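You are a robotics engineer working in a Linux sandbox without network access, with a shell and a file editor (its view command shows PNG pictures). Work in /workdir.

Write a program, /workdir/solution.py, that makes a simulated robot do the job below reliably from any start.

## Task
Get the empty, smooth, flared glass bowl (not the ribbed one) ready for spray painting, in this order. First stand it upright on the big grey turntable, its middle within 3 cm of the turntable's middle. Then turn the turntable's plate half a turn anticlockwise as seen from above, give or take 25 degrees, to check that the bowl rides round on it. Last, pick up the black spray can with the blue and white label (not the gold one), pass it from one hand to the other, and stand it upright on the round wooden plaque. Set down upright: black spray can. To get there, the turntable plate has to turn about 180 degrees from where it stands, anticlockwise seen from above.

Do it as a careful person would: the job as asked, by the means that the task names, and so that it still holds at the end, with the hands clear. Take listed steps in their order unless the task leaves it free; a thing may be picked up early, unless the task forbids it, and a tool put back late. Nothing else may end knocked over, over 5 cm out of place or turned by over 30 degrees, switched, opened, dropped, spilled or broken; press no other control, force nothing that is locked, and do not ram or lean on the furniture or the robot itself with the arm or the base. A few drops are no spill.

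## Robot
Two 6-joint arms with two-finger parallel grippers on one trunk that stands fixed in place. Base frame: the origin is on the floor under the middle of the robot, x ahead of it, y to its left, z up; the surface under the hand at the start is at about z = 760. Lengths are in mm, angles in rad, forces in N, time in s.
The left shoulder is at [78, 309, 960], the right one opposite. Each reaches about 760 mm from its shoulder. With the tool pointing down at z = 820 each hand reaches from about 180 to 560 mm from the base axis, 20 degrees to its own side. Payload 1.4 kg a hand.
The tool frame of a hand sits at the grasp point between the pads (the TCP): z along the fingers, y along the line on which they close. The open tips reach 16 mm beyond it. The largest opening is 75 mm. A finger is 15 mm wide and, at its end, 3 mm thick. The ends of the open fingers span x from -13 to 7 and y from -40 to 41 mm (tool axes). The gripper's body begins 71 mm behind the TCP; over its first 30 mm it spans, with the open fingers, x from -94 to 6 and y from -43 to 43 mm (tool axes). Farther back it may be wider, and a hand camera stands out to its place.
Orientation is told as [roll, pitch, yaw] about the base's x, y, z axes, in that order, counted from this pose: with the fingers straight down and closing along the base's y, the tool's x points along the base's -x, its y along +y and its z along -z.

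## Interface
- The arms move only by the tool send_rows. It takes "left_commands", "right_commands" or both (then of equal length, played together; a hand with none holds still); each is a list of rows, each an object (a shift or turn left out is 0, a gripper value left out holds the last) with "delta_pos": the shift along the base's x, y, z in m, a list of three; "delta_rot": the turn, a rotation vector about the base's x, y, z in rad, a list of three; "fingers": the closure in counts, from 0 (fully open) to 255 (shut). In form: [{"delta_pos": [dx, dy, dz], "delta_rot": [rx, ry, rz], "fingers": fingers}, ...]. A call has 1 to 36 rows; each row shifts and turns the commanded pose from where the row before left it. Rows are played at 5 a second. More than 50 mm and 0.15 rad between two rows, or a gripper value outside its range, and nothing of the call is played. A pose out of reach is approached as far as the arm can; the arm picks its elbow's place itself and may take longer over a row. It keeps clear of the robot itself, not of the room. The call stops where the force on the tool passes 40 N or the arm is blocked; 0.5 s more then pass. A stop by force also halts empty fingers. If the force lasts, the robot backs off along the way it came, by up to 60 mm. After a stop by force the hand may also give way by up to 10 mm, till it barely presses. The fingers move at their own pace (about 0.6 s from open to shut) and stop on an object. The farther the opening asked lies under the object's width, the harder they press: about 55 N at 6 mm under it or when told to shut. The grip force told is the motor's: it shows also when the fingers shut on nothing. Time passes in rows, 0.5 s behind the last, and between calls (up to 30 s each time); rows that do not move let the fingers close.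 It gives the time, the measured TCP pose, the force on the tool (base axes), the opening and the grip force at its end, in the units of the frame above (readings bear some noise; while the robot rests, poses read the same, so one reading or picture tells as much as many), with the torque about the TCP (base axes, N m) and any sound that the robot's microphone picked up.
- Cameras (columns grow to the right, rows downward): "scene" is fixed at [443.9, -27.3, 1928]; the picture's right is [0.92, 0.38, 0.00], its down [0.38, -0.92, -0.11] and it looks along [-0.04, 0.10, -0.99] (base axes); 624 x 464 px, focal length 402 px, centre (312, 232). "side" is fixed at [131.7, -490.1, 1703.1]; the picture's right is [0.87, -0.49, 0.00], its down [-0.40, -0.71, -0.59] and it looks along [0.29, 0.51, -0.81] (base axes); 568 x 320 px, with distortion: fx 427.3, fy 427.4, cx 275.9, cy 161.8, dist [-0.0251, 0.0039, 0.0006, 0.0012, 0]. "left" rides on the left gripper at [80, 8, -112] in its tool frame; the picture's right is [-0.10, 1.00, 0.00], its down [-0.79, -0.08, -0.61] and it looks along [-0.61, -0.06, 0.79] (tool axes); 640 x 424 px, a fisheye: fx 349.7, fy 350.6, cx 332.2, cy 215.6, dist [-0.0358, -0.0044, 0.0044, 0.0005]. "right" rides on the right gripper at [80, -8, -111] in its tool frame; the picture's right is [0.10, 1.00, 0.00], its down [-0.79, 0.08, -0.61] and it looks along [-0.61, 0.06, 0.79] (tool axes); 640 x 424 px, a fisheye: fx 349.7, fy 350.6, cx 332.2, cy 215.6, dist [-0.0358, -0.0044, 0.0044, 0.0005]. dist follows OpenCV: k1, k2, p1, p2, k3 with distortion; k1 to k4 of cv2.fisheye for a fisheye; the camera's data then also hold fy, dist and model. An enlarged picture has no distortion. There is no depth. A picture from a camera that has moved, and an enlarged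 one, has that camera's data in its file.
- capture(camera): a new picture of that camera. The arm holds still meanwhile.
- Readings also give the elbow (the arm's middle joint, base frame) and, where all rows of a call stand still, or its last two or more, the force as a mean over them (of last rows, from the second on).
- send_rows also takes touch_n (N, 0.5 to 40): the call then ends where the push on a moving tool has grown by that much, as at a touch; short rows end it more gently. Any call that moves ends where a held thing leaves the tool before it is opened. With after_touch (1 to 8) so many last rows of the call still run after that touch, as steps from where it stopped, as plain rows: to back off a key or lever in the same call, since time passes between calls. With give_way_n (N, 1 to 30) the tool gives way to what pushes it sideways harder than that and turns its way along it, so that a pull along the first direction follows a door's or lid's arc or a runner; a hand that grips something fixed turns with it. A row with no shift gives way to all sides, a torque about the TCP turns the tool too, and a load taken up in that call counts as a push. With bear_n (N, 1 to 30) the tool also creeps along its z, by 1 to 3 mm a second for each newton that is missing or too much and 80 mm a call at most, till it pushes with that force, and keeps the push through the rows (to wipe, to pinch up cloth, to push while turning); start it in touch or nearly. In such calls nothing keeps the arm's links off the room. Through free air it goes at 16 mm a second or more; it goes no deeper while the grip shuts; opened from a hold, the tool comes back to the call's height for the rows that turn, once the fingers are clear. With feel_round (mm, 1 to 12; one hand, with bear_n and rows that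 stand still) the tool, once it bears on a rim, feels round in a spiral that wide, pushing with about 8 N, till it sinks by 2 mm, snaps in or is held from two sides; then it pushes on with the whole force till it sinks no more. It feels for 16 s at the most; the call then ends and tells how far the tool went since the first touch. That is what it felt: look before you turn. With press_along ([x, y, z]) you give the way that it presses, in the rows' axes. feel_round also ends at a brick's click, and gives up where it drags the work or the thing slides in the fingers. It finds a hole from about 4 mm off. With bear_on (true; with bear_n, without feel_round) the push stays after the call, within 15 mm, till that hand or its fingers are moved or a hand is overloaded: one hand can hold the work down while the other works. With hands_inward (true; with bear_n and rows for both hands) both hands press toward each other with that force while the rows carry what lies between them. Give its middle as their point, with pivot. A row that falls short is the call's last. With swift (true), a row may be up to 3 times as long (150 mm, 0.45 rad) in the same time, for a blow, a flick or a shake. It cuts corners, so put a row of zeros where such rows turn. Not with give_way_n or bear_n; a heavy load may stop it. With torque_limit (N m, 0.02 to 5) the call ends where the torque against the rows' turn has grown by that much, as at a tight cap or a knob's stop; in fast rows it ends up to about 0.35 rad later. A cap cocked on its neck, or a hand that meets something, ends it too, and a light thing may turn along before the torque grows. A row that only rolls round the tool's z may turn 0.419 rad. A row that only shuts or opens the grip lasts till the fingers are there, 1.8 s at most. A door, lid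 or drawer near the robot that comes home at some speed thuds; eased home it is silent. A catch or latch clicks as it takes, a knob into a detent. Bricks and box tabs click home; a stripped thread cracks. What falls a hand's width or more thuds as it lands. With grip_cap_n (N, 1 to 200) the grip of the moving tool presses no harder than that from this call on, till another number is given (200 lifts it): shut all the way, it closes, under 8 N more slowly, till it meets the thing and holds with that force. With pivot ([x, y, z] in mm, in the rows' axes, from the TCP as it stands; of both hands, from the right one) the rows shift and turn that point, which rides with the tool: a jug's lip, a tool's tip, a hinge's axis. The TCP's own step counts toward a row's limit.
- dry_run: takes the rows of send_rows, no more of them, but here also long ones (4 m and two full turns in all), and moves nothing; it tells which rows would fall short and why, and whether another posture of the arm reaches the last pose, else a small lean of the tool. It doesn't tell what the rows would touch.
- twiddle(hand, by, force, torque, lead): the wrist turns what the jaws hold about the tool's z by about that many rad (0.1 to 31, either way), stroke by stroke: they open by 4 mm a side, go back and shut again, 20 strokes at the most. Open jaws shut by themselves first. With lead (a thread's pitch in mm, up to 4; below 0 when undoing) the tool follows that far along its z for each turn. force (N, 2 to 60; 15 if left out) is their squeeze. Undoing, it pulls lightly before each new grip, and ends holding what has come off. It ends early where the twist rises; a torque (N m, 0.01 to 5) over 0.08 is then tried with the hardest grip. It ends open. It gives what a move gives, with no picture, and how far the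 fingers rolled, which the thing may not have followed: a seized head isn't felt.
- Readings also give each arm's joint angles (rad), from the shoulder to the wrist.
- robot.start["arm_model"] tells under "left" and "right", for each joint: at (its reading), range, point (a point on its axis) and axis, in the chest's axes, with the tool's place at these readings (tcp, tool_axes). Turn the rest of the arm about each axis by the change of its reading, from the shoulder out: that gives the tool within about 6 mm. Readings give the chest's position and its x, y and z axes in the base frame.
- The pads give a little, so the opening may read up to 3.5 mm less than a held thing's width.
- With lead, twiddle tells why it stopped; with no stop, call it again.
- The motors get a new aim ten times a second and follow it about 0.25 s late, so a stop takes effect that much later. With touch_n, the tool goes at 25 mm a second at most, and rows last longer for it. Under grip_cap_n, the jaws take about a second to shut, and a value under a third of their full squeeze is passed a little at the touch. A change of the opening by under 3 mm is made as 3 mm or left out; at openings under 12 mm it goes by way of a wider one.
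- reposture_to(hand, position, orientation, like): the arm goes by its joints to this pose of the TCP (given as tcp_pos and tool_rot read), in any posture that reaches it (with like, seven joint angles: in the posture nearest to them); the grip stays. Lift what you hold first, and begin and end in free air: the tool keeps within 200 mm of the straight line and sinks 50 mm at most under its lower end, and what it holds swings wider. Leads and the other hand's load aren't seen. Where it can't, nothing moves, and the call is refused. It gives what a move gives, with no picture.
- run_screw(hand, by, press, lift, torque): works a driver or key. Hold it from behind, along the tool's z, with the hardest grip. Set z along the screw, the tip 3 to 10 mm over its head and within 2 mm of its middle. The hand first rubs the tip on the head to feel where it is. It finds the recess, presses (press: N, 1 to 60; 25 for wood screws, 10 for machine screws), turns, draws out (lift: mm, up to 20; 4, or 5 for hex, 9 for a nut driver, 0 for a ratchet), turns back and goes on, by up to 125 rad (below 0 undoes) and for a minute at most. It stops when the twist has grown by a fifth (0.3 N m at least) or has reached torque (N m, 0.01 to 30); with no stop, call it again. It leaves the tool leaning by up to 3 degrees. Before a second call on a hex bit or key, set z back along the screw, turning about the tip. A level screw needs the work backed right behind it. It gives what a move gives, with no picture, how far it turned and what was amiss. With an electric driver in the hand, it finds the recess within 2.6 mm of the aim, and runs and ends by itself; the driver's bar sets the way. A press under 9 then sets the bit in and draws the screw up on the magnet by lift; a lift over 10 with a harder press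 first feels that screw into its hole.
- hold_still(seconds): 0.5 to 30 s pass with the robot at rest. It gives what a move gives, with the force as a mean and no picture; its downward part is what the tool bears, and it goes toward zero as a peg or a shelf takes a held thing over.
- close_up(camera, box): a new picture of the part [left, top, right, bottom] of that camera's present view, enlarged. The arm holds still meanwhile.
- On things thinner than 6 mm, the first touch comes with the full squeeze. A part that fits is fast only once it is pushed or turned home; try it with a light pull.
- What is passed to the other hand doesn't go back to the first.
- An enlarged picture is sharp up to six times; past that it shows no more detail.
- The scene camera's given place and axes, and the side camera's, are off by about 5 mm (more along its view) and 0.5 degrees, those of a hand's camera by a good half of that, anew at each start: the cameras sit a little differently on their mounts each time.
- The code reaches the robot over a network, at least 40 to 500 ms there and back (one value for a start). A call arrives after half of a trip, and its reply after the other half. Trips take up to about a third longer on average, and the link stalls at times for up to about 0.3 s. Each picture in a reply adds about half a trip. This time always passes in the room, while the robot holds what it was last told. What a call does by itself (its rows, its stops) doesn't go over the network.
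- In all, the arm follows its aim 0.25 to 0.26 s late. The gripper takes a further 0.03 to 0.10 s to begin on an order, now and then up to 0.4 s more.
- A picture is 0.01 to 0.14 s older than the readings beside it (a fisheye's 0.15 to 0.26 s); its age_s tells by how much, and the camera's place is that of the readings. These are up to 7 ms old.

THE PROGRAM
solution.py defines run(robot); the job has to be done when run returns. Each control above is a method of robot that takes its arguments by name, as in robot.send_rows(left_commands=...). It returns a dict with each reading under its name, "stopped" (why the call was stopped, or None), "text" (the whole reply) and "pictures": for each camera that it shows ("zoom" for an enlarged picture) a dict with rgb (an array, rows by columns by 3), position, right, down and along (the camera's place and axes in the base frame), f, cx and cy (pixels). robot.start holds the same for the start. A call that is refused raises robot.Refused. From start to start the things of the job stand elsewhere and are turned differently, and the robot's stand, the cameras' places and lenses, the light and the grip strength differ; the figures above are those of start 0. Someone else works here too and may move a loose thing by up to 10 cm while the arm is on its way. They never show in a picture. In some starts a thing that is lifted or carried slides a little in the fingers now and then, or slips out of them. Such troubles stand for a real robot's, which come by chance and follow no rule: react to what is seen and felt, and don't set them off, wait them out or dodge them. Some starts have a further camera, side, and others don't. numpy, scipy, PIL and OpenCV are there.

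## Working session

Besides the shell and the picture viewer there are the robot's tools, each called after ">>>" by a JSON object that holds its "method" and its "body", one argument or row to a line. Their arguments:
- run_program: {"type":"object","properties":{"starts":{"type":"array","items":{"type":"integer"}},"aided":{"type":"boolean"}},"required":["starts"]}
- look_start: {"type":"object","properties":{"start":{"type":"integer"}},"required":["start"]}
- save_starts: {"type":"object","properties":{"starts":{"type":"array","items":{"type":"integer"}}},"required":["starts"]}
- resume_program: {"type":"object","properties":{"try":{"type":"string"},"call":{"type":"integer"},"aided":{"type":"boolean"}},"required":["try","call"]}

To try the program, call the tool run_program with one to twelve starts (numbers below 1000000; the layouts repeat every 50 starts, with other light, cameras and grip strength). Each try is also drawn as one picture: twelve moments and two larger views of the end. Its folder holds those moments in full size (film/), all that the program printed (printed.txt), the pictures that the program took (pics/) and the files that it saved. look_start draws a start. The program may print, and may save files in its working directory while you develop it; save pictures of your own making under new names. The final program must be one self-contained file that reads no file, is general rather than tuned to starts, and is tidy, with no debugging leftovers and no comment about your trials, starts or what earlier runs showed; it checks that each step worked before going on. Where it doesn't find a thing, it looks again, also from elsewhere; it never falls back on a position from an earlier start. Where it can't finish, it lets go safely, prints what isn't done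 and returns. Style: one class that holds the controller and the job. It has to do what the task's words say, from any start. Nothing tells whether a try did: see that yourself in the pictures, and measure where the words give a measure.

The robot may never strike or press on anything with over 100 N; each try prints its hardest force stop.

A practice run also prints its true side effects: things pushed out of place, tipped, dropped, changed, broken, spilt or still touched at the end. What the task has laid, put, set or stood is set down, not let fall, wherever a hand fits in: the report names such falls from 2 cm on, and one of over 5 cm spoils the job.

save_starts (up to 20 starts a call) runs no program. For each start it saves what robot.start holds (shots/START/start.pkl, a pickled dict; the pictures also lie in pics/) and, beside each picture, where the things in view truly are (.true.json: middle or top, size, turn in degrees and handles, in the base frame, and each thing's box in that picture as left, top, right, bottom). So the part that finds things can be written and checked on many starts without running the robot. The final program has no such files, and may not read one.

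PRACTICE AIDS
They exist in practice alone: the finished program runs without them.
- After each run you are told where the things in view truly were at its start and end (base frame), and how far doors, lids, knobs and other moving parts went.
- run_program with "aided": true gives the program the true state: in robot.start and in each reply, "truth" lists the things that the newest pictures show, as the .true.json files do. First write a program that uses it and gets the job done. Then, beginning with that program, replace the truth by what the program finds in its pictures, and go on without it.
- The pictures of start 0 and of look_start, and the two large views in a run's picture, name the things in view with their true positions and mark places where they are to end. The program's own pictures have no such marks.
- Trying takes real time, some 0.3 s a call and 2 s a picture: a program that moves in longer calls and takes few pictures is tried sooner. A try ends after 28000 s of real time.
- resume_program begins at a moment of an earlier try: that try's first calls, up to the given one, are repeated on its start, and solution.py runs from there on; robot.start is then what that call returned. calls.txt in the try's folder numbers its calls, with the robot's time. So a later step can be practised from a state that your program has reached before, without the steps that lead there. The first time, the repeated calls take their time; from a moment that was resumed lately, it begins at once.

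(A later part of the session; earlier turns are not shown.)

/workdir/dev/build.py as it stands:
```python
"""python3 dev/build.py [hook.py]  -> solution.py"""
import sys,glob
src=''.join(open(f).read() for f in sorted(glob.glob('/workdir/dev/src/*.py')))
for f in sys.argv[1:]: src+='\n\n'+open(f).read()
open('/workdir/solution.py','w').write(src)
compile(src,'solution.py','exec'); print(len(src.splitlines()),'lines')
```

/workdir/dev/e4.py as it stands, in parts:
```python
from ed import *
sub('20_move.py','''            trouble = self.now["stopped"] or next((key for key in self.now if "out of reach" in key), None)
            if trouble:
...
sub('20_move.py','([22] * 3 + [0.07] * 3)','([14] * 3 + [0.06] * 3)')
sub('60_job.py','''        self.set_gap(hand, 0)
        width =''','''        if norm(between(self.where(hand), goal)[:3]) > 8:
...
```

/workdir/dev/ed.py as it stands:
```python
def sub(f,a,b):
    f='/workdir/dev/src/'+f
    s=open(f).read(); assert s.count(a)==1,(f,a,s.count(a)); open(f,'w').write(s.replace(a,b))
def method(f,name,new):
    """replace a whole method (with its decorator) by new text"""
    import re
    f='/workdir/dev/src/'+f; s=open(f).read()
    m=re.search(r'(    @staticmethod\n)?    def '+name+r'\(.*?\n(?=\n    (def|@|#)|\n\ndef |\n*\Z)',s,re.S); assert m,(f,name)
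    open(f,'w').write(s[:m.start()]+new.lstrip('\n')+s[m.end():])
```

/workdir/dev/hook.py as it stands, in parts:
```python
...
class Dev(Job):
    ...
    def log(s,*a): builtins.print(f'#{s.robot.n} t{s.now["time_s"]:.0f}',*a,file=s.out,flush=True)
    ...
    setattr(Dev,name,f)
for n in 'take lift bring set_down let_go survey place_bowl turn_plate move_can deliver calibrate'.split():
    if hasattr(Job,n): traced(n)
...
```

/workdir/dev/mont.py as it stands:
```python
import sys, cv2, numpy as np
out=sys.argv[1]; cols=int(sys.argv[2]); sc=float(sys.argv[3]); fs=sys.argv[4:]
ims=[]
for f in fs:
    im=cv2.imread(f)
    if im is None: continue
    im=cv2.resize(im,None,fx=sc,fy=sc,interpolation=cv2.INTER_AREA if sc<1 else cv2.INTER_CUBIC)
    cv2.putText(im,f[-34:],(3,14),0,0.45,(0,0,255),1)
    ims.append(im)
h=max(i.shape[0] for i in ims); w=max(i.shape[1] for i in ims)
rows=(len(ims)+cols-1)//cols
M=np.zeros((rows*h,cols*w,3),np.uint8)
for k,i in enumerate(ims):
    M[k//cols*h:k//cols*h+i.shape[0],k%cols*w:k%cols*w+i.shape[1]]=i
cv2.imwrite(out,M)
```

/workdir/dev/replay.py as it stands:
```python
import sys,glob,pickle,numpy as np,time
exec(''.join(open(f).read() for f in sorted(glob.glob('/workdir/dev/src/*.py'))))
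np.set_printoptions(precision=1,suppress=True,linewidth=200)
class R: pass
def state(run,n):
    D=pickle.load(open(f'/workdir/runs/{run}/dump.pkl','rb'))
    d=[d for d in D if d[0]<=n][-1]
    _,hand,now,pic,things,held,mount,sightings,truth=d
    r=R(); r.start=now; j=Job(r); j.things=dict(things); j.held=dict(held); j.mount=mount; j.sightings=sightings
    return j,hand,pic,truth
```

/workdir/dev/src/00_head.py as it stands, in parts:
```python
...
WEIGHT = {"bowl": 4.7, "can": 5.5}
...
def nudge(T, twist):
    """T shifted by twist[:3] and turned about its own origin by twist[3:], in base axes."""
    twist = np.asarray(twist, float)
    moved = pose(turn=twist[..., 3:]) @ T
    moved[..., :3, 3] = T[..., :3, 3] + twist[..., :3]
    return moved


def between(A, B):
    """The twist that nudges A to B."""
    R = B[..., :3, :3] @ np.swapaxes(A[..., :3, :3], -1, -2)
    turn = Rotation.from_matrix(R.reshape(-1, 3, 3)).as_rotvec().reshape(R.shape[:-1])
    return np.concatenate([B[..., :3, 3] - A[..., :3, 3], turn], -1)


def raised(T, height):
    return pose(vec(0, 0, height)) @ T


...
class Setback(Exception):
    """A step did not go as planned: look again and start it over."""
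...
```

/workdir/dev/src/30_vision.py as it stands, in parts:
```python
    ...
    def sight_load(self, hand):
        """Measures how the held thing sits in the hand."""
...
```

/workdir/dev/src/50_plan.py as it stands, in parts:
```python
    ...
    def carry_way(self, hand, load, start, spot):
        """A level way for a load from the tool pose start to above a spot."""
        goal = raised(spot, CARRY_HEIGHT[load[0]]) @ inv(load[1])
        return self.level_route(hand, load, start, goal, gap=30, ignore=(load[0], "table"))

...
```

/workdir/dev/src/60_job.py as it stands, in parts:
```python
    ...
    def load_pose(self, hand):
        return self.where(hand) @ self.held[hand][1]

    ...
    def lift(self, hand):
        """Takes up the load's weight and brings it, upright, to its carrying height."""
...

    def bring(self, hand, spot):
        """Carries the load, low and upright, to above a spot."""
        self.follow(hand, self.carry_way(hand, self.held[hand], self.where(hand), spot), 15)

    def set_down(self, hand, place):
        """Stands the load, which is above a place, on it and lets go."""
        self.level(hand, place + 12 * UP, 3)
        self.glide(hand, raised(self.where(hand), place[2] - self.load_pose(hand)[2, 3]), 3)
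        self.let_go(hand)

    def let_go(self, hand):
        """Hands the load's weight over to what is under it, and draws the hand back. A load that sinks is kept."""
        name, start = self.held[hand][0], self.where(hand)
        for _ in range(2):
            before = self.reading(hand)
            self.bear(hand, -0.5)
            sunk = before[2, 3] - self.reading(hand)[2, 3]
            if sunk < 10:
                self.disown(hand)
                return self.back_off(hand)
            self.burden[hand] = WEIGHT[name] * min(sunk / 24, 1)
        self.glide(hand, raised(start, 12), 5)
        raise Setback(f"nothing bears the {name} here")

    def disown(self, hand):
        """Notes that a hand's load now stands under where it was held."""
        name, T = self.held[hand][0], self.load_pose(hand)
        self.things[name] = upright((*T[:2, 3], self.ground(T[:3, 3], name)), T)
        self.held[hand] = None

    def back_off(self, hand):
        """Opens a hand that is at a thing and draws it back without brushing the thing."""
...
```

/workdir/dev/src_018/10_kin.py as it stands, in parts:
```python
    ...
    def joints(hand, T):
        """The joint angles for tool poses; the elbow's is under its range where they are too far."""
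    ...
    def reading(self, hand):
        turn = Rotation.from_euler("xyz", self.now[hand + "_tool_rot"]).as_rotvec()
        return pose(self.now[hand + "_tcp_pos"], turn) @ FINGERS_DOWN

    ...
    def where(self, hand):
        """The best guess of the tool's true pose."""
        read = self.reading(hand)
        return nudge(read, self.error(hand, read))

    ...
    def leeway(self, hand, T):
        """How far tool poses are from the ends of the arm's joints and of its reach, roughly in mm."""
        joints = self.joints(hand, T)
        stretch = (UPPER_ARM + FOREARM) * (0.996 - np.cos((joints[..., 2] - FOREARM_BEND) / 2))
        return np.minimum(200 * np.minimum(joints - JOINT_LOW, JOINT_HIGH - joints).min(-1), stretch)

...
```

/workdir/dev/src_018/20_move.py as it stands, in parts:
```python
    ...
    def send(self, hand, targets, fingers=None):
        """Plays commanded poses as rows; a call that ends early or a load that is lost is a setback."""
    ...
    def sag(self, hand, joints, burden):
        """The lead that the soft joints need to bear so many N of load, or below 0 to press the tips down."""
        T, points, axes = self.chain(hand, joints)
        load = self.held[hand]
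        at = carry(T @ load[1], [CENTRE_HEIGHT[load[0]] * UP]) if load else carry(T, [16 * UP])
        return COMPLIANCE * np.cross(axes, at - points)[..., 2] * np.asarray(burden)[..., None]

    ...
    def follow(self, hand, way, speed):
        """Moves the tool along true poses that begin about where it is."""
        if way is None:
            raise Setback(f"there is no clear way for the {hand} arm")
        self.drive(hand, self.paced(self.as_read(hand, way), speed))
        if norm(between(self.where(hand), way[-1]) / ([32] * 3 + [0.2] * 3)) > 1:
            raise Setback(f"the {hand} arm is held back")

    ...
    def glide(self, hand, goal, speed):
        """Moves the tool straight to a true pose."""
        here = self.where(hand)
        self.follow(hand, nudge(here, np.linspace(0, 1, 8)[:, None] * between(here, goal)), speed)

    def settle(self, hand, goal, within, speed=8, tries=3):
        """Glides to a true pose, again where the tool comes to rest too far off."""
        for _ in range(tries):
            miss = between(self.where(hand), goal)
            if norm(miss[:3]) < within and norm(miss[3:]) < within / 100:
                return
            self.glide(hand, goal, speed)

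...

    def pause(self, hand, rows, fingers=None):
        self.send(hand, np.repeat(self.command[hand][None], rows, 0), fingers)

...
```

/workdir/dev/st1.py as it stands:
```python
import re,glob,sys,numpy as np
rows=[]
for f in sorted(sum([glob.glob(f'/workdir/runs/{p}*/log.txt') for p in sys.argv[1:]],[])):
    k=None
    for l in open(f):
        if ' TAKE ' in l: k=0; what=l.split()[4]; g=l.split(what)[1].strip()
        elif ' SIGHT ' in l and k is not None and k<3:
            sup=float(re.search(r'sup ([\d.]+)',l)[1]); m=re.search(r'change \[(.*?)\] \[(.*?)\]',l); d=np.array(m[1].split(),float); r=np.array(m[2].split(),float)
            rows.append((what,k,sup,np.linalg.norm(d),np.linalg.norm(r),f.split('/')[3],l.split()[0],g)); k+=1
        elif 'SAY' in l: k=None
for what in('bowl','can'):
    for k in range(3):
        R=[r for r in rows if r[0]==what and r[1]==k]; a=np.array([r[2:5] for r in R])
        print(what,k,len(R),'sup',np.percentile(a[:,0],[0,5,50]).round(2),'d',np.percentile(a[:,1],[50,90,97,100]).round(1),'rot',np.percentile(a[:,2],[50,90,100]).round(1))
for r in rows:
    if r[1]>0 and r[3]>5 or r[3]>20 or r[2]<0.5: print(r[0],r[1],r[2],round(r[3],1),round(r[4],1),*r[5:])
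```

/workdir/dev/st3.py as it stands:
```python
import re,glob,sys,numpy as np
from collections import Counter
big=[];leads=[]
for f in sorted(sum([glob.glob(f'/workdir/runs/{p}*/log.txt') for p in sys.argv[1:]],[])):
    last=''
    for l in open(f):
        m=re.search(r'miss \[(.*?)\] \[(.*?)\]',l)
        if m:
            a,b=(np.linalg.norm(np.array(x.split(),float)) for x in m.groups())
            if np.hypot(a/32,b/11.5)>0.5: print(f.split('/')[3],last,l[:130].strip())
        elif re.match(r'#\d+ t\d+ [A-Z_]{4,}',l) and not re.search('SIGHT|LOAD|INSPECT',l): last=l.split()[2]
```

```bash
cd /workdir/runs/019_start60; awk -F'[# ]' '$2>=40 && $2<=100' log.txt | grep -v INSPECT | cut -c1-190; echo; cd ../019_start55; grep -B12 -A6 'SAY Setback' log.txt | cut -c1-200
```

```text
#40 t94   l 5r f255 at [550. 248. 840.] moved [ 0.4  2.5 -1.2] [0.8 0.2 0.4] B0.0/-1.8 F [2. 1. 1.] w 4.3  
#40 t94 LIFT left
#41 t96   l 5r  at [550. 247. 842.] miss [ 0.  -1.   1.7] [-0.3 -0.2 -0.1] B4.7/3.1 F [ 0. -1. -2.] w 4.3  
#42 t99   l 9r  at [547. 248. 854.] miss [ -2.9   0.  -10.4] [-0.4  1.5 -0.1] B4.7/3.2 F [ 1. -0. -6.] w 4.3  
#43 t100   l 2r  at [551. 248. 866.] miss [0.5 0.6 2.5] [ 0.7 -0.4  0. ] B4.7/4.0 F [ 5.  2. -4.] w 4.3  
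#45 t101 LOAD left bowl sup 0.66 change [ 3.6 -4.1 -1.5] [-2.9 -0.8 -0. ] | vs true [ 7.7 -2.2  0.3] tilt 2.5/1 z782.0
#46 t103   l 2r  at [546. 247. 868.] miss [-2.4 -0.5 -1.9] [0.1 0.4 0. ] B4.7/4.1 F [ 1.  1. -7.] w 4.3  
#46 t103 DELIVER left plate
#48 t103 BRING left [ 582.7 -135.9  786. ]z[-0.  0. 10.]
#49 t112   l 32r  at [531. -17. 900.] miss [-1.6 -0.2  1.3] [ 0.1 -0.1 -0.2] B4.7/4.5 F [-2.  2. -4.] w 2.9  
#50 t114   l 9r  at [515. -88. 905.] moved [-16.7 -70.9   4.9] [-1.3 -1.  -6.5] B4.7/3.2 F [-4.  4. -3.] w 2.9  
#52 t115 SIGHT left plate sup 0.64 change [-3.3  3.1 -1.6] [ 0.9 -0.  -0.1] err [ 2.7  6.7 -1.6] [1.6 0.1 2.3] | vs true [4.7 6.1 0. ] tilt 0.0/None z0
#52 t115 SET_DOWN left 
#54 t117 LOAD left bowl sup 0.79 change [  5.8  -0.3 -27. ] [6.3 0.9 0.1] | vs true [4.4 2.8 3. ] tilt 6.0/7 z779.0
#55 t120   l 11r  at [507. -79. 897.] miss [-0.1 -2.5 -6.2] [ 0.2  0.  -0.5] B4.7/3.4 F [ 6. -3. -3.] w 2.9  
#56 t121   l 1r  at [505. -76. 899.] miss [-2.5  0.2 -4.2] [ 0.4  0.6 -0.1] B4.7/3.7 F [ 3. -2. -5.] w 2.9  
#57 t123   l 3r  at [505. -76. 900.] miss [-2.5  0.2 -3. ] [ 0.2  0.5 -0.1] B4.7/3.8 F [ 1. -1. -4.] w 2.5  
#58 t126   l 10r  at [505. -77. 898.] miss [ 0.5 -1.   6.1] [-0.4 -0.5 -0.1] B4.7/3.8 F [ 2. -1. -2.] w 2.5  
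#58 t126 LET_GO left
#59 t128   l 5r  at [502. -73. 891.] miss [-3.   4.2 -7.3] [ 1.1  0.8 -0.1] B-0.5/-0.7 F [ 2. -2.  0.] w 2.5  
#60 t130   l 5r f65 at [501. -73. 890.] moved [-1.5  0.4 -1.6] [0.2 0.5 0.2] B-0.5/-0.5 F [ 0. -0.  1.] w 55.8  
#61 t132   l 5r  at [501. -73. 890.] miss [ 0.  -0.1  0. ] [0. 0. 0.] B0.0/-0.0 F [-3.  3.  1.] w 55.8  
#62 t135   l 14r  at [470. -38. 946.] miss [-0.3 -0.4 -3.8] [0.4 0.1 0.2] B0.0/-0.2 F [ 4. -3.  2.] w 55.8  
#63 t143   l 34r  at [ 140.  535. 1109.] miss [-1.6  1.3  1.9] [ 0.3 -0.1  0.1] B0.0/-0.6 F [2. 3. 4.] w 55.8  
#63 t143 SURVEY
#69 t143 TURN -41.3 true -42.5 left 2
#69 t143 TURN_PLATE
#70 t149   r 5r f255 at [ 125. -540. 1119.] moved [-0.8  0.3 -0.4] [ 0.1  0.1 -0. ] B0.0/0.6 F [-0.  0. -0.] w 0.0  
#71 t156   r 29r  at [ 461. -123.  839.] miss [-1.  -0.1  0.5] [0.  0.2 0.4] B0.0/0.8 F [-3. -3.  1.] w 0.0  
#73 t157 SIGHT right plate sup 0.62 change [0.4 3.  0.4] [-0.1  0.6  0.6] err [ 5.6 -0.3 -7. ] [-0.2  2.  -0.1] | vs true [4.8 6.2 0. ] tilt 0.0/None z0
#74 t160   r 9r  at [ 463. -126.  813.] miss [ 1.3 -0.3 -0.4] [ 0.   0.4 -0.1] B0.0/1.6 F [1. 1. 0.] w 0.0  
#75 t163   r 8r  at [ 462. -125.  806.] miss [0.3 0.1 3.4] [ 0.1 -1.  -0.1] B0.0/-0.0 F [-0.  1.  2.] w 0.0  
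#76 t165   r 7r  at [ 462. -125.  805.] miss [ 0.8 -0.3 -1. ] [-0.3  0.2  0. ] B-4.0/-3.4 F [0. 1. 4.] w 0.0  
#77 t172   r 30r  at [ 490. -213.  803.] miss [1.5 0.2 0.9] [-0.1 -0.3 -0.4] B-4.0/-4.4 F [-3. -0.  5.] w 0.0  
#78 t178   r 25r  at [ 548. -250.  798.] moved [ 58.5 -37.   -5.1] [-1.7  0.3 36.4] B-4.0/-3.7 F [-6.  1.  5.] w 0.0  
#79 t179   r 5r  at [ 548. -250.  799.] miss [0.1 0.8 1.3] [0.8 0.5 0.2] B0.0/-0.9 F [-8.  1.  2.] w 0.0  
#80 t182   r 9r  at [ 546. -250.  826.] miss [-1.8  0.8 -7.3] [0.2 1.1 0.1] B0.0/-0.6 F [-1. -0. -2.] w 0.0  
#81 t188   r 27r  at [ 126. -542. 1115.] miss [-0.3  1.2  1. ] [-0.2  0.1  0.3] B0.0/-0.2 F [-1. -4.  6.] w 0.0  
#81 t188 SURVEY
#87 t188 TURN 37.2 true 38.2 left 2
#87 t188 TURN_PLATE
#88 t194   r 5r f255 at [ 125. -541. 1114.] moved [-0.9  0.1 -0.7] [-0.1  0.2 -0.2] B0.0/-0.4 F [ 1. -1.  2.] w 0.0  
#89 t201   r 28r  at [ 459. -127.  839.] miss [-2.  -2.   0.7] [-0.3  0.4 -0.1] B0.0/1.2 F [-2. -2.  2.] w 0.0  
#91 t202 SIGHT right plate sup 0.60 change [-0.2 -0.1  0.7] [-0.1  0.1  0.1] err [ 5.4 -0.5 -6.4] [-0.3  2.1 -0. ] | vs true [4.8 6.2 0. ] tilt 0.0/None z0
#92 t205   r 9r  at [ 460. -124.  809.] miss [-1.7  0.9 -3. ] [-0.3  0.6  0.1] B0.0/1.4 F [-2. -1.  2.] w 0.0  
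#93 t206   r 1r  at [ 463. -124.  814.] miss [1.6 1.1 1.4] [ 0.3 -0.6  0.1] B0.0/0.5 F [ 0.  1. -2.] w 0.0  
#94 t209   r 8r  at [ 463. -124.  806.] miss [1.1 0.8 3.9] [ 0.5 -0.7 -0. ] B0.0/-0.3 F [-2.  1.  3.] w 0.0  
#95 t211   r 7r  at [ 464. -124.  806.] miss [ 0.8  0.7 -0.6] [-0.  -0.   0.2] B-4.0/-3.9 F [-1. -0.  3.] w 0.0  
#96 t218   r 30r  at [ 488. -213.  803.] miss [0.1 0.9 1. ] [-0.  -0.3 -0. ] B-4.0/-4.5 F [-5.  2.  5.] w 0.0  
#97 t223   r 25r  at [ 547. -250.  798.] moved [ 59.  -37.4  -5. ] [-1.7  0.2 35.7] B-4.0/-3.7 F [-6.  2.  3.] w 0.0  
#98 t225   r 5r  at [ 548. -251.  799.] miss [ 1.  -1.1  1. ] [ 0.1 -0.   0.2] B0.0/-0.0 F [-6.  2.  3.] w 0.0  
#99 t228   r 9r  at [ 545. -249.  827.] miss [-2.   1.4 -6.3] [ 0.3  0.9 -0.1] B0.0/-0.2 F [-0. -1. -1.] w 0.0  
#100 t234   r 27r  at [ 126. -542. 1117.] miss [-0.1  0.8  2.8] [-0.2 -0.1  0.1] B0.0/-0.1 F [ 2. -2.  3.] w 0.0  
#100 t234 SURVEY

#28 t76   r 31r  at [602. -75. 928.] miss [ 0.8 -2.3  3.5] [-0.2 -0.2 -0.2] B0.0/0.6 F [-3. -1.  1.] w 56.0  
#30 t77 SIGHT right bowl sup 0.75 change [ 2.6 -1.   1.8] [-0.   0.1 -0.4] err [  2.2  -3.3 -22.6] [-2.9  4.9  0.4] | vs true [-1.9  5.5  0. ] tilt 0.0/0 z760.0
#31 t78   r 1r  at [600. -71. 923.] miss [0.6 0.9 0.1] [ 0.2 -0.3  0.1] B0.0/-0.0 F [5. 0. 1.] w 56.0  
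#32 t81   r 9r  at [616. -67. 898.] miss [-1.5 -0.1 -1.6] [-0.2  0.2  0.1] B0.0/0.2 F [-8. -2. -1.] w 56.0  
#34 t82 SIGHT right bowl sup 0.74 change [-0.4  1.5  1.3] [-0.  0. -0.] err [  1.2  -1.9 -21.8] [-3.   4.9  0.4] | vs true [-1.9  5.5  0. ] tilt 0.0/0 z760.0
#35 t85   r 11r  at [647. -60. 865.] miss [1.4 0.9 1.2] [ 0.1 -0.3 -0.1] B0.0/0.1 F [-8. -3.  1.] w 56.0  
#37 t86 SIGHT right bowl sup 0.67 change [0.1 0.9 0.2] [0.5 1.  0. ] err [  0.5  -1.1 -22.5] [-2.4  5.9  0.5] | vs true [-1.9  5.5  0. ] tilt 0.0/0 z760.0
#38 t88   r 1r  at [644. -60. 858.] miss [-1.2  1.9 -5.7] [-0.1  0.6  0.2] B0.0/0.4 F [4. 2. 1.] w 56.0  
#39 t89   r 1r  at [645. -62. 861.] miss [-0.2 -0.  -2.4] [-0.2  0.1  0.1] B0.0/0.4 F [1. 0. 0.] w 56.0  
#40 t91   r 5r f255 at [645. -63. 862.] moved [-0.3 -0.7  0.4] [-0.1 -0.   0.1] B0.0/0.4 F [ 2.  0. -0.] w 4.0  
#40 t91 LIFT right
#41 t94   r 7r  at [644. -62. 861.] miss [-0.8  0.7 -1. ] [-0.1 -0.2  0.1] B0.0/4.3 F [-0.  0.  0.] w 4.0 the right arm was stopped: stopped in row 7 (right hand): the arm was blocked; the commanded p
#41 t94 SAY Setback: the right arm was stopped: stopped in row 7 (right hand): the arm was blocked; the commanded pose is now the measured one.
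#41 t94 LIFT right
#42 t96   r 7r  at [645. -62. 863.] miss [ 1.1 -0.1  2. ] [-0.1 -0.4  0.1] B4.7/4.3 F [-9. -4. -3.] w 4.0  {'stops so far': 1}
#43 t99   r 11r  at [645. -63. 880.] miss [ 1.1 -0.5 -6. ] [-0.1  0.1 -0.2] B4.7/4.0 F [ 8.  2. -4.] w 4.0  {'stops so far': 1}
#44 t100   r 4r  at [643. -63. 880.] miss [-1.  -0.4 -5.9] [-0.3  0.3  0. ] B4.7/3.9 F [ 8.  2. -6.] w 4.0  {'stops so far': 1}
#46 t101 LOAD right bowl sup 0.81 change [ 5.4  4.1 -0.9] [ 2.2 -2.1  0. ] | vs true [3.9 9.4 0.7] tilt 2.6/2 z773.0
#47 t103   r 4r  at [643. -65. 894.] miss [ 0.7 -1.9  4.1] [-0.1 -0.5 -0.2] B4.7/3.6 F [ 0. -1. -3.] w 4.0  {'stops so far': 1}
```

```bash
cd /workdir/runs/019_start55; awk -F'[# ]' '$2>=47 && $2<=100' log.txt | grep -v INSPECT | grep -v '   [lr] ' | cut -c1-170; cd /workdir/dev; python3 st3.py 019 | tail -20 | cut -c1-200; python3 st1.py 019 | cut -c1-200
```

```text
#48 t104 BRING right [710. -20. 760.]z[ 0.  0. 10.]
#49 t107 SET_DOWN right 
#51 t108 LOAD right bowl sup 0.54 change [ 3.6  2.  -1.9] [ 0.7 -0.4  0. ] | vs true [ 5.6 12.1 -2.7] tilt 0.5/2 z776.0
#54 t115 LET_GO right
#62 t136 SURVEY
#68 t136 TURN 0.0 true 0.0 left 3
#68 t136 PLACE_BOWL
#68 t136 TAKE right bowl [-78.4 -12.7  81. ]z[ 5.9  1.6 -7.9]
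#71 t148 SIGHT right bowl sup 0.75 change [ 0.7 -0.5 -0.3] [-0.1 -0.1 -0.1] err [  2.8  -3.4 -22.6] [-3.3  4.7  0.2] | vs true [-2.5  5.8  0. ] tilt 0.0/0 z760.0
#75 t152 SIGHT right bowl sup 0.72 change [-0.3  1.5  0.1] [0.  0.  0.1] err [  2.   -1.8 -22.6] [-3.2  4.9  0.3] | vs true [-2.5  5.8  0. ] tilt 0.0/0 z760.0
#80 t159 SIGHT right bowl sup 0.85 change [-0.1 -0.3  0.6] [-0. -0.  0.] err [  0.8  -2.1 -22. ] [-3.   5.2  0.5] | vs true [-2.5  5.8  0. ] tilt 0.0/0 z760.0
#82 t162 LIFT right
#87 t171 LOAD right bowl sup 0.81 change [0.6 0.9 0.2] [ 1.  -0.6  0. ] | vs true [-1.5  7.8  3.5] tilt 0.9/0 z779.0
#87 t171 DELIVER right plate
#89 t171 BRING right [ 552.9 -185.6  786. ]z[ 0.  0. 10.]
#92 t179 SIGHT right plate sup 0.81 change [1.9 1.8 0.7] [-0.2  0.6  0. ] err [  0.8   4.7 -18.4] [-1.6  5.9  0.6] | vs true [-3.1  5.4  0. ] tilt 0.0/None z0
#92 t179 SET_DOWN right 
#94 t181 LOAD right bowl sup 0.80 change [-0.4  0.2  0.1] [ 0.1  0.  -0. ] | vs true [-1.2  6.3  2.6] tilt 0.7/1 z811.0
#97 t188 LET_GO right
019_start55 LET_GO #58 t122   r 5r  at [611. -40. 834.] miss [-12.   -4.5 -29.6] [ 0.4 -0.6 -0.2] B0.0/-12.1 F [ 3.  1. -1.] w 55.6  {'stops so far':
019_start63 LIFT #41 t109   r 11r  at [642.  -8. 854.] miss [ -5.8  -1.3 -14.9] [-0.9  1.7  0.2] B4.7/4.4 F [-11.  -5.  -6.] w 3.8
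bowl 0 14 sup [0.62 0.63 0.68] d [3.6 6.4 6.7 6.8] rot [0.7 1.3 1.5]
bowl 1 14 sup [0.62 0.63 0.7 ] d [1.3 2.5 2.7 2.7] rot [0.2 0.5 0.8]
bowl 2 14 sup [0.61 0.61 0.72] d [0.9 1.8 2.2 2.5] rot [0.6 0.8 1.1]
can 0 24 sup [0.71 0.72 0.8 ] d [ 5.1  8.9 10.8 11.1] rot [0.9 1.3 1.7]
can 1 24 sup [0.68 0.72 0.81] d [1.  2.2 2.6 2.9] rot [0.3 0.5 1.1]
can 2 24 sup [0.47 0.6  0.82] d [1.  2.3 2.5 2.8] rot [0.4 0.9 1.8]
can 2 0.47 0.0 0.0 019_start62 #129 [  6.1  -3.5 125. ]z[ 8.1 -4.7 -3.4]
```

```bash
cd /workdir/runs/019_start55; awk -F'[# ]' '$2>=48 && $2<=68' log.txt | cut -c1-190; python3 /workdir/dev/mont.py /workdir/tmp/m.png 2 1.0 v046.jpg v051.jpg
```

```text
#48 t104   r 3r  at [643. -66. 892.] miss [ 0.5 -2.4  2.6] [-0.3 -0.3 -0.3] B4.7/3.7 F [-4. -1. -2.] w 4.0  {'stops so far': 1}
#48 t104 BRING right [710. -20. 760.]z[ 0.  0. 10.]
#49 t107   r 10r  at [627. -32. 886.] miss [-0.2 -0.3 -3.7] [-0.4  0.2 -0. ] B4.7/3.9 F [-1. -0. -4.] w 4.0  {'stops so far': 1}
#49 t107 SET_DOWN right 
#51 t108 LOAD right bowl sup 0.54 change [ 3.6  2.  -1.9] [ 0.7 -0.4  0. ] | vs true [ 5.6 12.1 -2.7] tilt 0.5/2 z776.0
#52 t110   r 3r  at [627. -33. 883.] miss [ 1.5 -0.   2.7] [-0.2 -0.4 -0.2] B4.7/4.0 F [ 0. -1. -3.] w 4.0  {'stops so far': 1}
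#53 t112   r 3r  at [626. -33. 882.] miss [0.9 0.4 2.3] [-0.1 -0.3 -0.1] B4.7/4.2 F [ 9.  3. -4.] w 4.0  {'stops so far': 1}
#54 t115   r 12r  at [627. -33. 874.] miss [ 0.4 -0.6  6.4] [ 0.  -0.5 -0. ] B4.7/4.4 F [-0. -0. -1.] w 4.0  {'stops so far': 1}
#54 t115 LET_GO right
#55 t116   r 5r  at [623. -35. 864.] miss [ -3.8  -1.5 -10.6] [-0.7  1.2  0.1] B-0.5/-0.5 F [ 0. -0.  2.] w 3.8  {'stops so far': 1}
#56 t118   r 5r  at [622. -36. 862.] miss [-0.9 -1.1 -1.9] [ 0.1  0.6 -0.4] B-0.5/-2.8 F [1. 1. 2.] w 3.8  {'stops so far': 1}
#57 t120   r 5r f65 at [623. -36. 864.] moved [0.8 0.1 1.8] [ 0.1 -0.2 -0.2] B-0.5/-4.0 F [-1.  0.  0.] w 55.6  {'right hand out of reach, approached as far as the arm can': "row 1 (row 1: t
#58 t122   r 5r  at [611. -40. 834.] miss [-12.   -4.5 -29.6] [ 0.4 -0.6 -0.2] B0.0/-12.1 F [ 3.  1. -1.] w 55.6  {'stops so far': 1}
#59 t124   r 9r  at [617. -39. 856.] miss [-5.1 -3.3 -6.4] [ 0.2 -0.3 -0.4] B0.0/-12.2 F [-1. -1. -3.] w 55.6  {'stops so far': 1}
#60 t126   r 2r  at [622. -35. 868.] miss [-0.2  0.9  5.8] [ 0.5 -1.1  0. ] B0.0/-12.4 F [-4. -1. -2.] w 55.6  {'stops so far': 1}
#61 t129   r 13r  at [581. -44. 927.] miss [ 1.3 -0.7  3.6] [ 0.6 -1.9 -0.3] B0.0/-11.9 F [ 5.  1. -1.] w 55.6  {'stops so far': 1}
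#62 t136   r 32r  at [ 130. -556. 1128.] miss [-0.9  0.6  7.8] [-0.2 -0.3  0.1] B0.0/1.3 F [ 1. -1.  1.] w 55.6  {'stops so far': 1}
#62 t136 SURVEY
#64 t136 INSPECT plate sup 0.90 at [ 552.9 -185.6  786. ] | vs true [-3.1  5.4  0. ] tilt 0.0/None z0
#65 t136 INSPECT plaque sup 0.62 at [338.3 -42.1 760. ] | vs true [-4.7  4.9  0. ] tilt 0.0/0 z760.0
#66 t136 INSPECT bowl sup 0.68 at [698.5 -31.2 760. ] | vs true [-2.5  5.8  0. ] tilt 0.0/0 z760.0
#67 t136 INSPECT can sup 0.65 at [548.  276.3 760. ] | vs true [-3.   5.3  0.5] tilt 0.0/0 z760.0 dyaw 1
#68 t136 TURN 0.0 true 0.0 left 3
#68 t136 PLACE_BOWL
#68 t136 TAKE right bowl [-78.4 -12.7  81. ]z[ 5.9  1.6 -7.9]
```

```bash
cd /workdir/runs/019_start55; grep -E '^#(41|57|58) ' log.txt | cut -c100-900; grep -h -o "out of reach[^}]*}" ../01[5-9]*/log.txt | cut -c1-260 | sort | uniq -c | sort -rn | head -20; cd /workdir/dev; python3 - <<'E'
from replay import *
j,h,pic,t=state('019_start55',51); np.set_printoptions(precision=3)
print(j.joints(h,j.reading(h)), j.now['right_joint angles'] if 'right_joint angles' in j.now else [k for k in j.now], j.leeway(h,j.reading(h)))
print(j.sag(h,j.joints(h,j.reading(h)),4.7))
E
```

```text
 w 4.0 the right arm was stopped: stopped in row 7 (right hand): the arm was blocked; the commanded pose is now the measured one {'stops so far': 1, 'stopped in row 7 (right hand)': 'the arm was blocked; the commanded pose is now the measured one'}
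 the commanded pose is now the measured one.

 0.] w 55.6  {'right hand out of reach, approached as far as the arm can': "row 1 (row 1: the arm can't take that pose from this posture; short by 0.0 mm and 0.087 rad)", 'stops so far': 1}
. -1.] w 55.6  {'stops so far': 1}
      1 out of reach, approached as far as the arm can': "row 10 (row 10: the arm would meet the robot's body; short by 4.0 mm and 0.017 rad)"}
      1 out of reach, approached as far as the arm can': "row 1 (row 1: the arm can't take that pose from this posture; short by 0.0 mm and 0.087 rad)", 'stops so far': 1}
      1 out of reach, approached as far as the arm can {'right hand out of reach, approached as far as the arm can': 'row 5 (row 5: the arm would meet the other arm; short by 6.0 mm and 0.017 rad)'}
      1 out of reach, approached as far as the arm can {'right hand out of reach, approached as far as the arm can': "row 1 (row 1: the arm can't take that pose from this posture; short by 0.0 mm and 0.052 rad)"}
[ 0.403  0.858  1.215  0.351 -0.116  1.668] [0.403, 0.859, 0.0, 1.215, 0.353, 1.688, 1.669] 58.0829849565141
[ 0.    -0.034 -0.021 -0.091  0.001  0.009]
```

```bash
cd /workdir/runs; grep -B5 -A4 "0.052 rad" 01[5-9]*/log.txt | cut -c1-210; sed -n '55,60p' 019_start55/calls.txt; python3 - <<'E'
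import re,glob,numpy as np
# size of the miss in the call right after opening at a release
A=[]
for f in sorted(glob.glob('01[5-9]*/log.txt')):
    L=open(f).read().split('\n')
    for i,l in enumerate(L):
        if re.search(r'5r f(65|0) at',l) and i+1<len(L):
            m=re.search(r'5r  at .*? miss \[(.*?)\]',L[i+1])
            if m: A.append((np.linalg.norm(np.array(m[1].split(),float)),f,L[i+1][:140]))
A.sort(reverse=True); print(len(A)); [print(round(a[0],1),*a[1:]) for a in A[:6]]
E
```

```text
017_start22/log.txt-#51 t112 LOAD right bowl sup 0.79 change [-11.2   1.9  -8.7] [-2.8  2.8  0.1] | vs true [-17.2  -3.   11.6] tilt 5.1/3 z782.0
017_start22/log.txt-#52 t115   r 9r  at [ 561. -182.  902.] miss [-0.6 -1.5  2. ] [-0.5  0.2 -0.2] B4.7/5.6 F [ 1.  0. -0.] w 2.8  
017_start22/log.txt-#53 t119   r 12r  at [ 566. -181.  898.] miss [4.8 1.3 8.8] [ 0.4 -1.6  0.4] B4.7/4.2 F [-0. -0. -1.] w 2.8  
017_start22/log.txt-#53 t119 LET_GO right
017_start22/log.txt-#54 t120   r 5r  at [ 565. -181.  894.] miss [-1.1  0.  -3.4] [-0.2 -0.1 -0.1] B-0.5/-1.5 F [ 1. -0.  3.] w 2.8  
017_start22/log.txt:#55 t123   r 5r f65 at [ 566. -181.  896.] moved [ 1.  -0.1  1.7] [ 0.1 -0.3 -0.1] B0.0/-2.3 F [2. 1. 0.] w 55.4 the right arm did not get there: right hand out of reach, approached as far a
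017_start22/log.txt-#55 t123 SAY Setback: the right arm did not get there: right hand out of reach, approached as far as the arm can.
017_start22/log.txt-#56 t125   r 5r  at [ 566. -181.  896.] miss [ 0.   0.  -0.1] [0. 0. 0.] B0.0/-0.0 F [1. 1. 0.] w 55.4  
017_start22/log.txt-#57 t128   r 14r  at [ 514. -208.  932.] miss [ -8.2  -1.3 -19.3] [ 0.   0.3 -0.1] B0.0/-3.9 F [ 4.  0. -0.] w 55.4  
017_start22/log.txt-#58 t134   r 25r  at [ 125. -553. 1106.] miss [ -8.8  -1.  -16. ] [-0.2  0.1 -0.1] B0.0/-4.7 F [ 1.  1. -3.] w 55.4  
55 116.4 s send_rows
56 118.1 s send_rows
57 120.3 s send_rows
58 122.0 s send_rows
59 124.5 s send_rows
60 125.7 s send_rows
178
32.3 019_start55/log.txt #58 t122   r 5r  at [611. -40. 834.] miss [-12.   -4.5 -29.6] [ 0.4 -0.6 -0.2] B0.0/-12.1 F [ 3.  1. -1.] w 55.6  {'stops so far': 1}
9.1 019_start59/log.txt #183 t380   r 5r  at [370. -51. 896.] miss [-2.5 -0.1 -8.8] [-0.7 -0.1  0.3] B0.0/-0.2 F [-2.  1.  0.] w 74.9  
6.3 017_start24/log.txt #222 t437   l 5r  at [346.  64. 894.] miss [-1.2 -0.5 -6.2] [ 1.1  0.7 -0.4] B0.0/-0.4 F [-1. -1.  1.] w 74.5  
6.1 015_start10/log.txt #173 t338   l 5r  at [ 366. -133.  901.] miss [-0.8  2.  -5.7] [0.4 0.3 0. ] B0.0/-0.2 F [-2.  1.  2.] w 75.0  
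6.0 017_start26/log.txt #187 t340   r 5r  at [284. -68. 904.] miss [-3.6 -2.2 -4.2] [-0.8 -0.4  0.2] B0.0/-0.3 F [-2.  1.  2.] w 74.8  
4.9 015_start9/log.txt #63 t128   r 5r  at [ 570. -305.  874.] miss [-3.3 -0.1 -3.6] [ 0.2  1.  -0.1] B0.0/-0.1 F [-2.  1.  1.] w 55.9  
```

```bash
cd /workdir/dev; python3 - <<'E'
from ed import *
sub('20_move.py','''    def pause(self, hand, rows, fingers=None):
''','''    def relax(self, hand):
        """Eases the command to where the tool is, so that it neither bears nor presses. Returns how far it sinks."""
        before, command = self.reading(hand), self.command[hand]
        self.burden[hand] = 0.0
        self.send(hand, nudge(command, np.linspace(0.2, 1, 5)[:, None] * between(command, before)))
        return before[2, 3] - self.reading(hand)[2, 3]

    def pause(self, hand, rows, fingers=None):
''')
method('60_job.py','let_go','''
    def let_go(self, hand):
        """Hands the load's weight over to what is under it, and draws the hand back. A load that sinks on is kept."""
        name, start = self.held[hand][0], self.where(hand)
        self.relax(hand)
        if self.relax(hand) > 10:
            self.burden[hand] = WEIGHT[name]
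            self.glide(hand, raised(start, 12), 5)
            raise Setback(f"nothing bears the {name} here")
        self.disown(hand)
        self.back_off(hand)
''')
method('60_job.py','bring','''
    def bring(self, hand, spot):
        """Carries the load, low and upright, to above a spot. It is looked at on the way and lifted if it has slid."""
        for _ in range(4):
            name, seat = self.held[hand]
            way = self.carry_way(hand, (name, seat), self.where(hand), spot)
            if way is None:
                raise Setback(f"there is no clear way for the {name}")
            legs = np.array_split(np.arange(1, len(way)), len(way) // 8 + 1)
            for leg in legs:
                self.follow(hand, way[leg[0] - 1:leg[-1] + 1], 15)
                self.sight_load(hand)
                drop = (self.where(hand) @ seat - self.load_pose(hand))[2, 3]
                if drop > 7:
                    self.lift(hand, drop)
                    break
            else:
                return
        raise Setback(f"the {name} keeps sliding in the fingers")
''')
E
grep -n "self.lift(\|self.bring(\|self.level(" src/*.py
```

```text
src/60_job.py:42:        self.level(hand, place + height * UP)
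src/60_job.py:57:                    self.lift(hand, drop)
src/60_job.py:65:        self.level(hand, place + 12 * UP, 3)
src/60_job.py:117:            self.bring(hand, spot)
src/60_job.py:125:        self.lift(hand)
src/60_job.py:130:                self.bring(hand, spot)
src/60_job.py:218:        self.lift(hand)
src/60_job.py:222:            self.bring(hand, spot)
src/60_job.py:246:                self.lift(hand)
src/60_job.py:251:        self.lift(giver)
src/60_job.py:252:        self.bring(giver, raised(meeting, -CARRY_HEIGHT["can"]))
src/60_job.py:253:        self.level(giver, meeting[:3, 3])
src/60_job.py:262:        self.level(taker, meeting[:3, 3])
```

```bash
cd /workdir/dev; python3 - <<'E'
from ed import *
method('60_job.py','bring','''
    def bring(self, hand, spot):
        """Carries the load, low and upright, to above a spot, in legs that make up for its sliding in the fingers."""
        name, seat = self.held[hand]
        way = self.carry_way(hand, (name, seat), self.where(hand), spot)
        if way is None:
            raise Setback(f"there is no clear way for the {name}")
        for steps in np.array_split(np.arange(1, len(way)), len(way) // 8 + 1):
            if steps[0] > 1:
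                self.sight_load(hand)
            leg = way[steps[0] - 1:steps[-1] + 1] @ seat @ inv(self.held[hand][1])
            self.settle(hand, leg[0], 9, tries=1)
            self.follow(hand, leg, 15)
''')
s=open('hook.py').read()
s=s.replace("'take lift bring","'take relax lift bring"); open('hook.py','w').write(s)
E
cd ..; python3 dev/build.py dev/hook.py
```

```text
1537 lines
```

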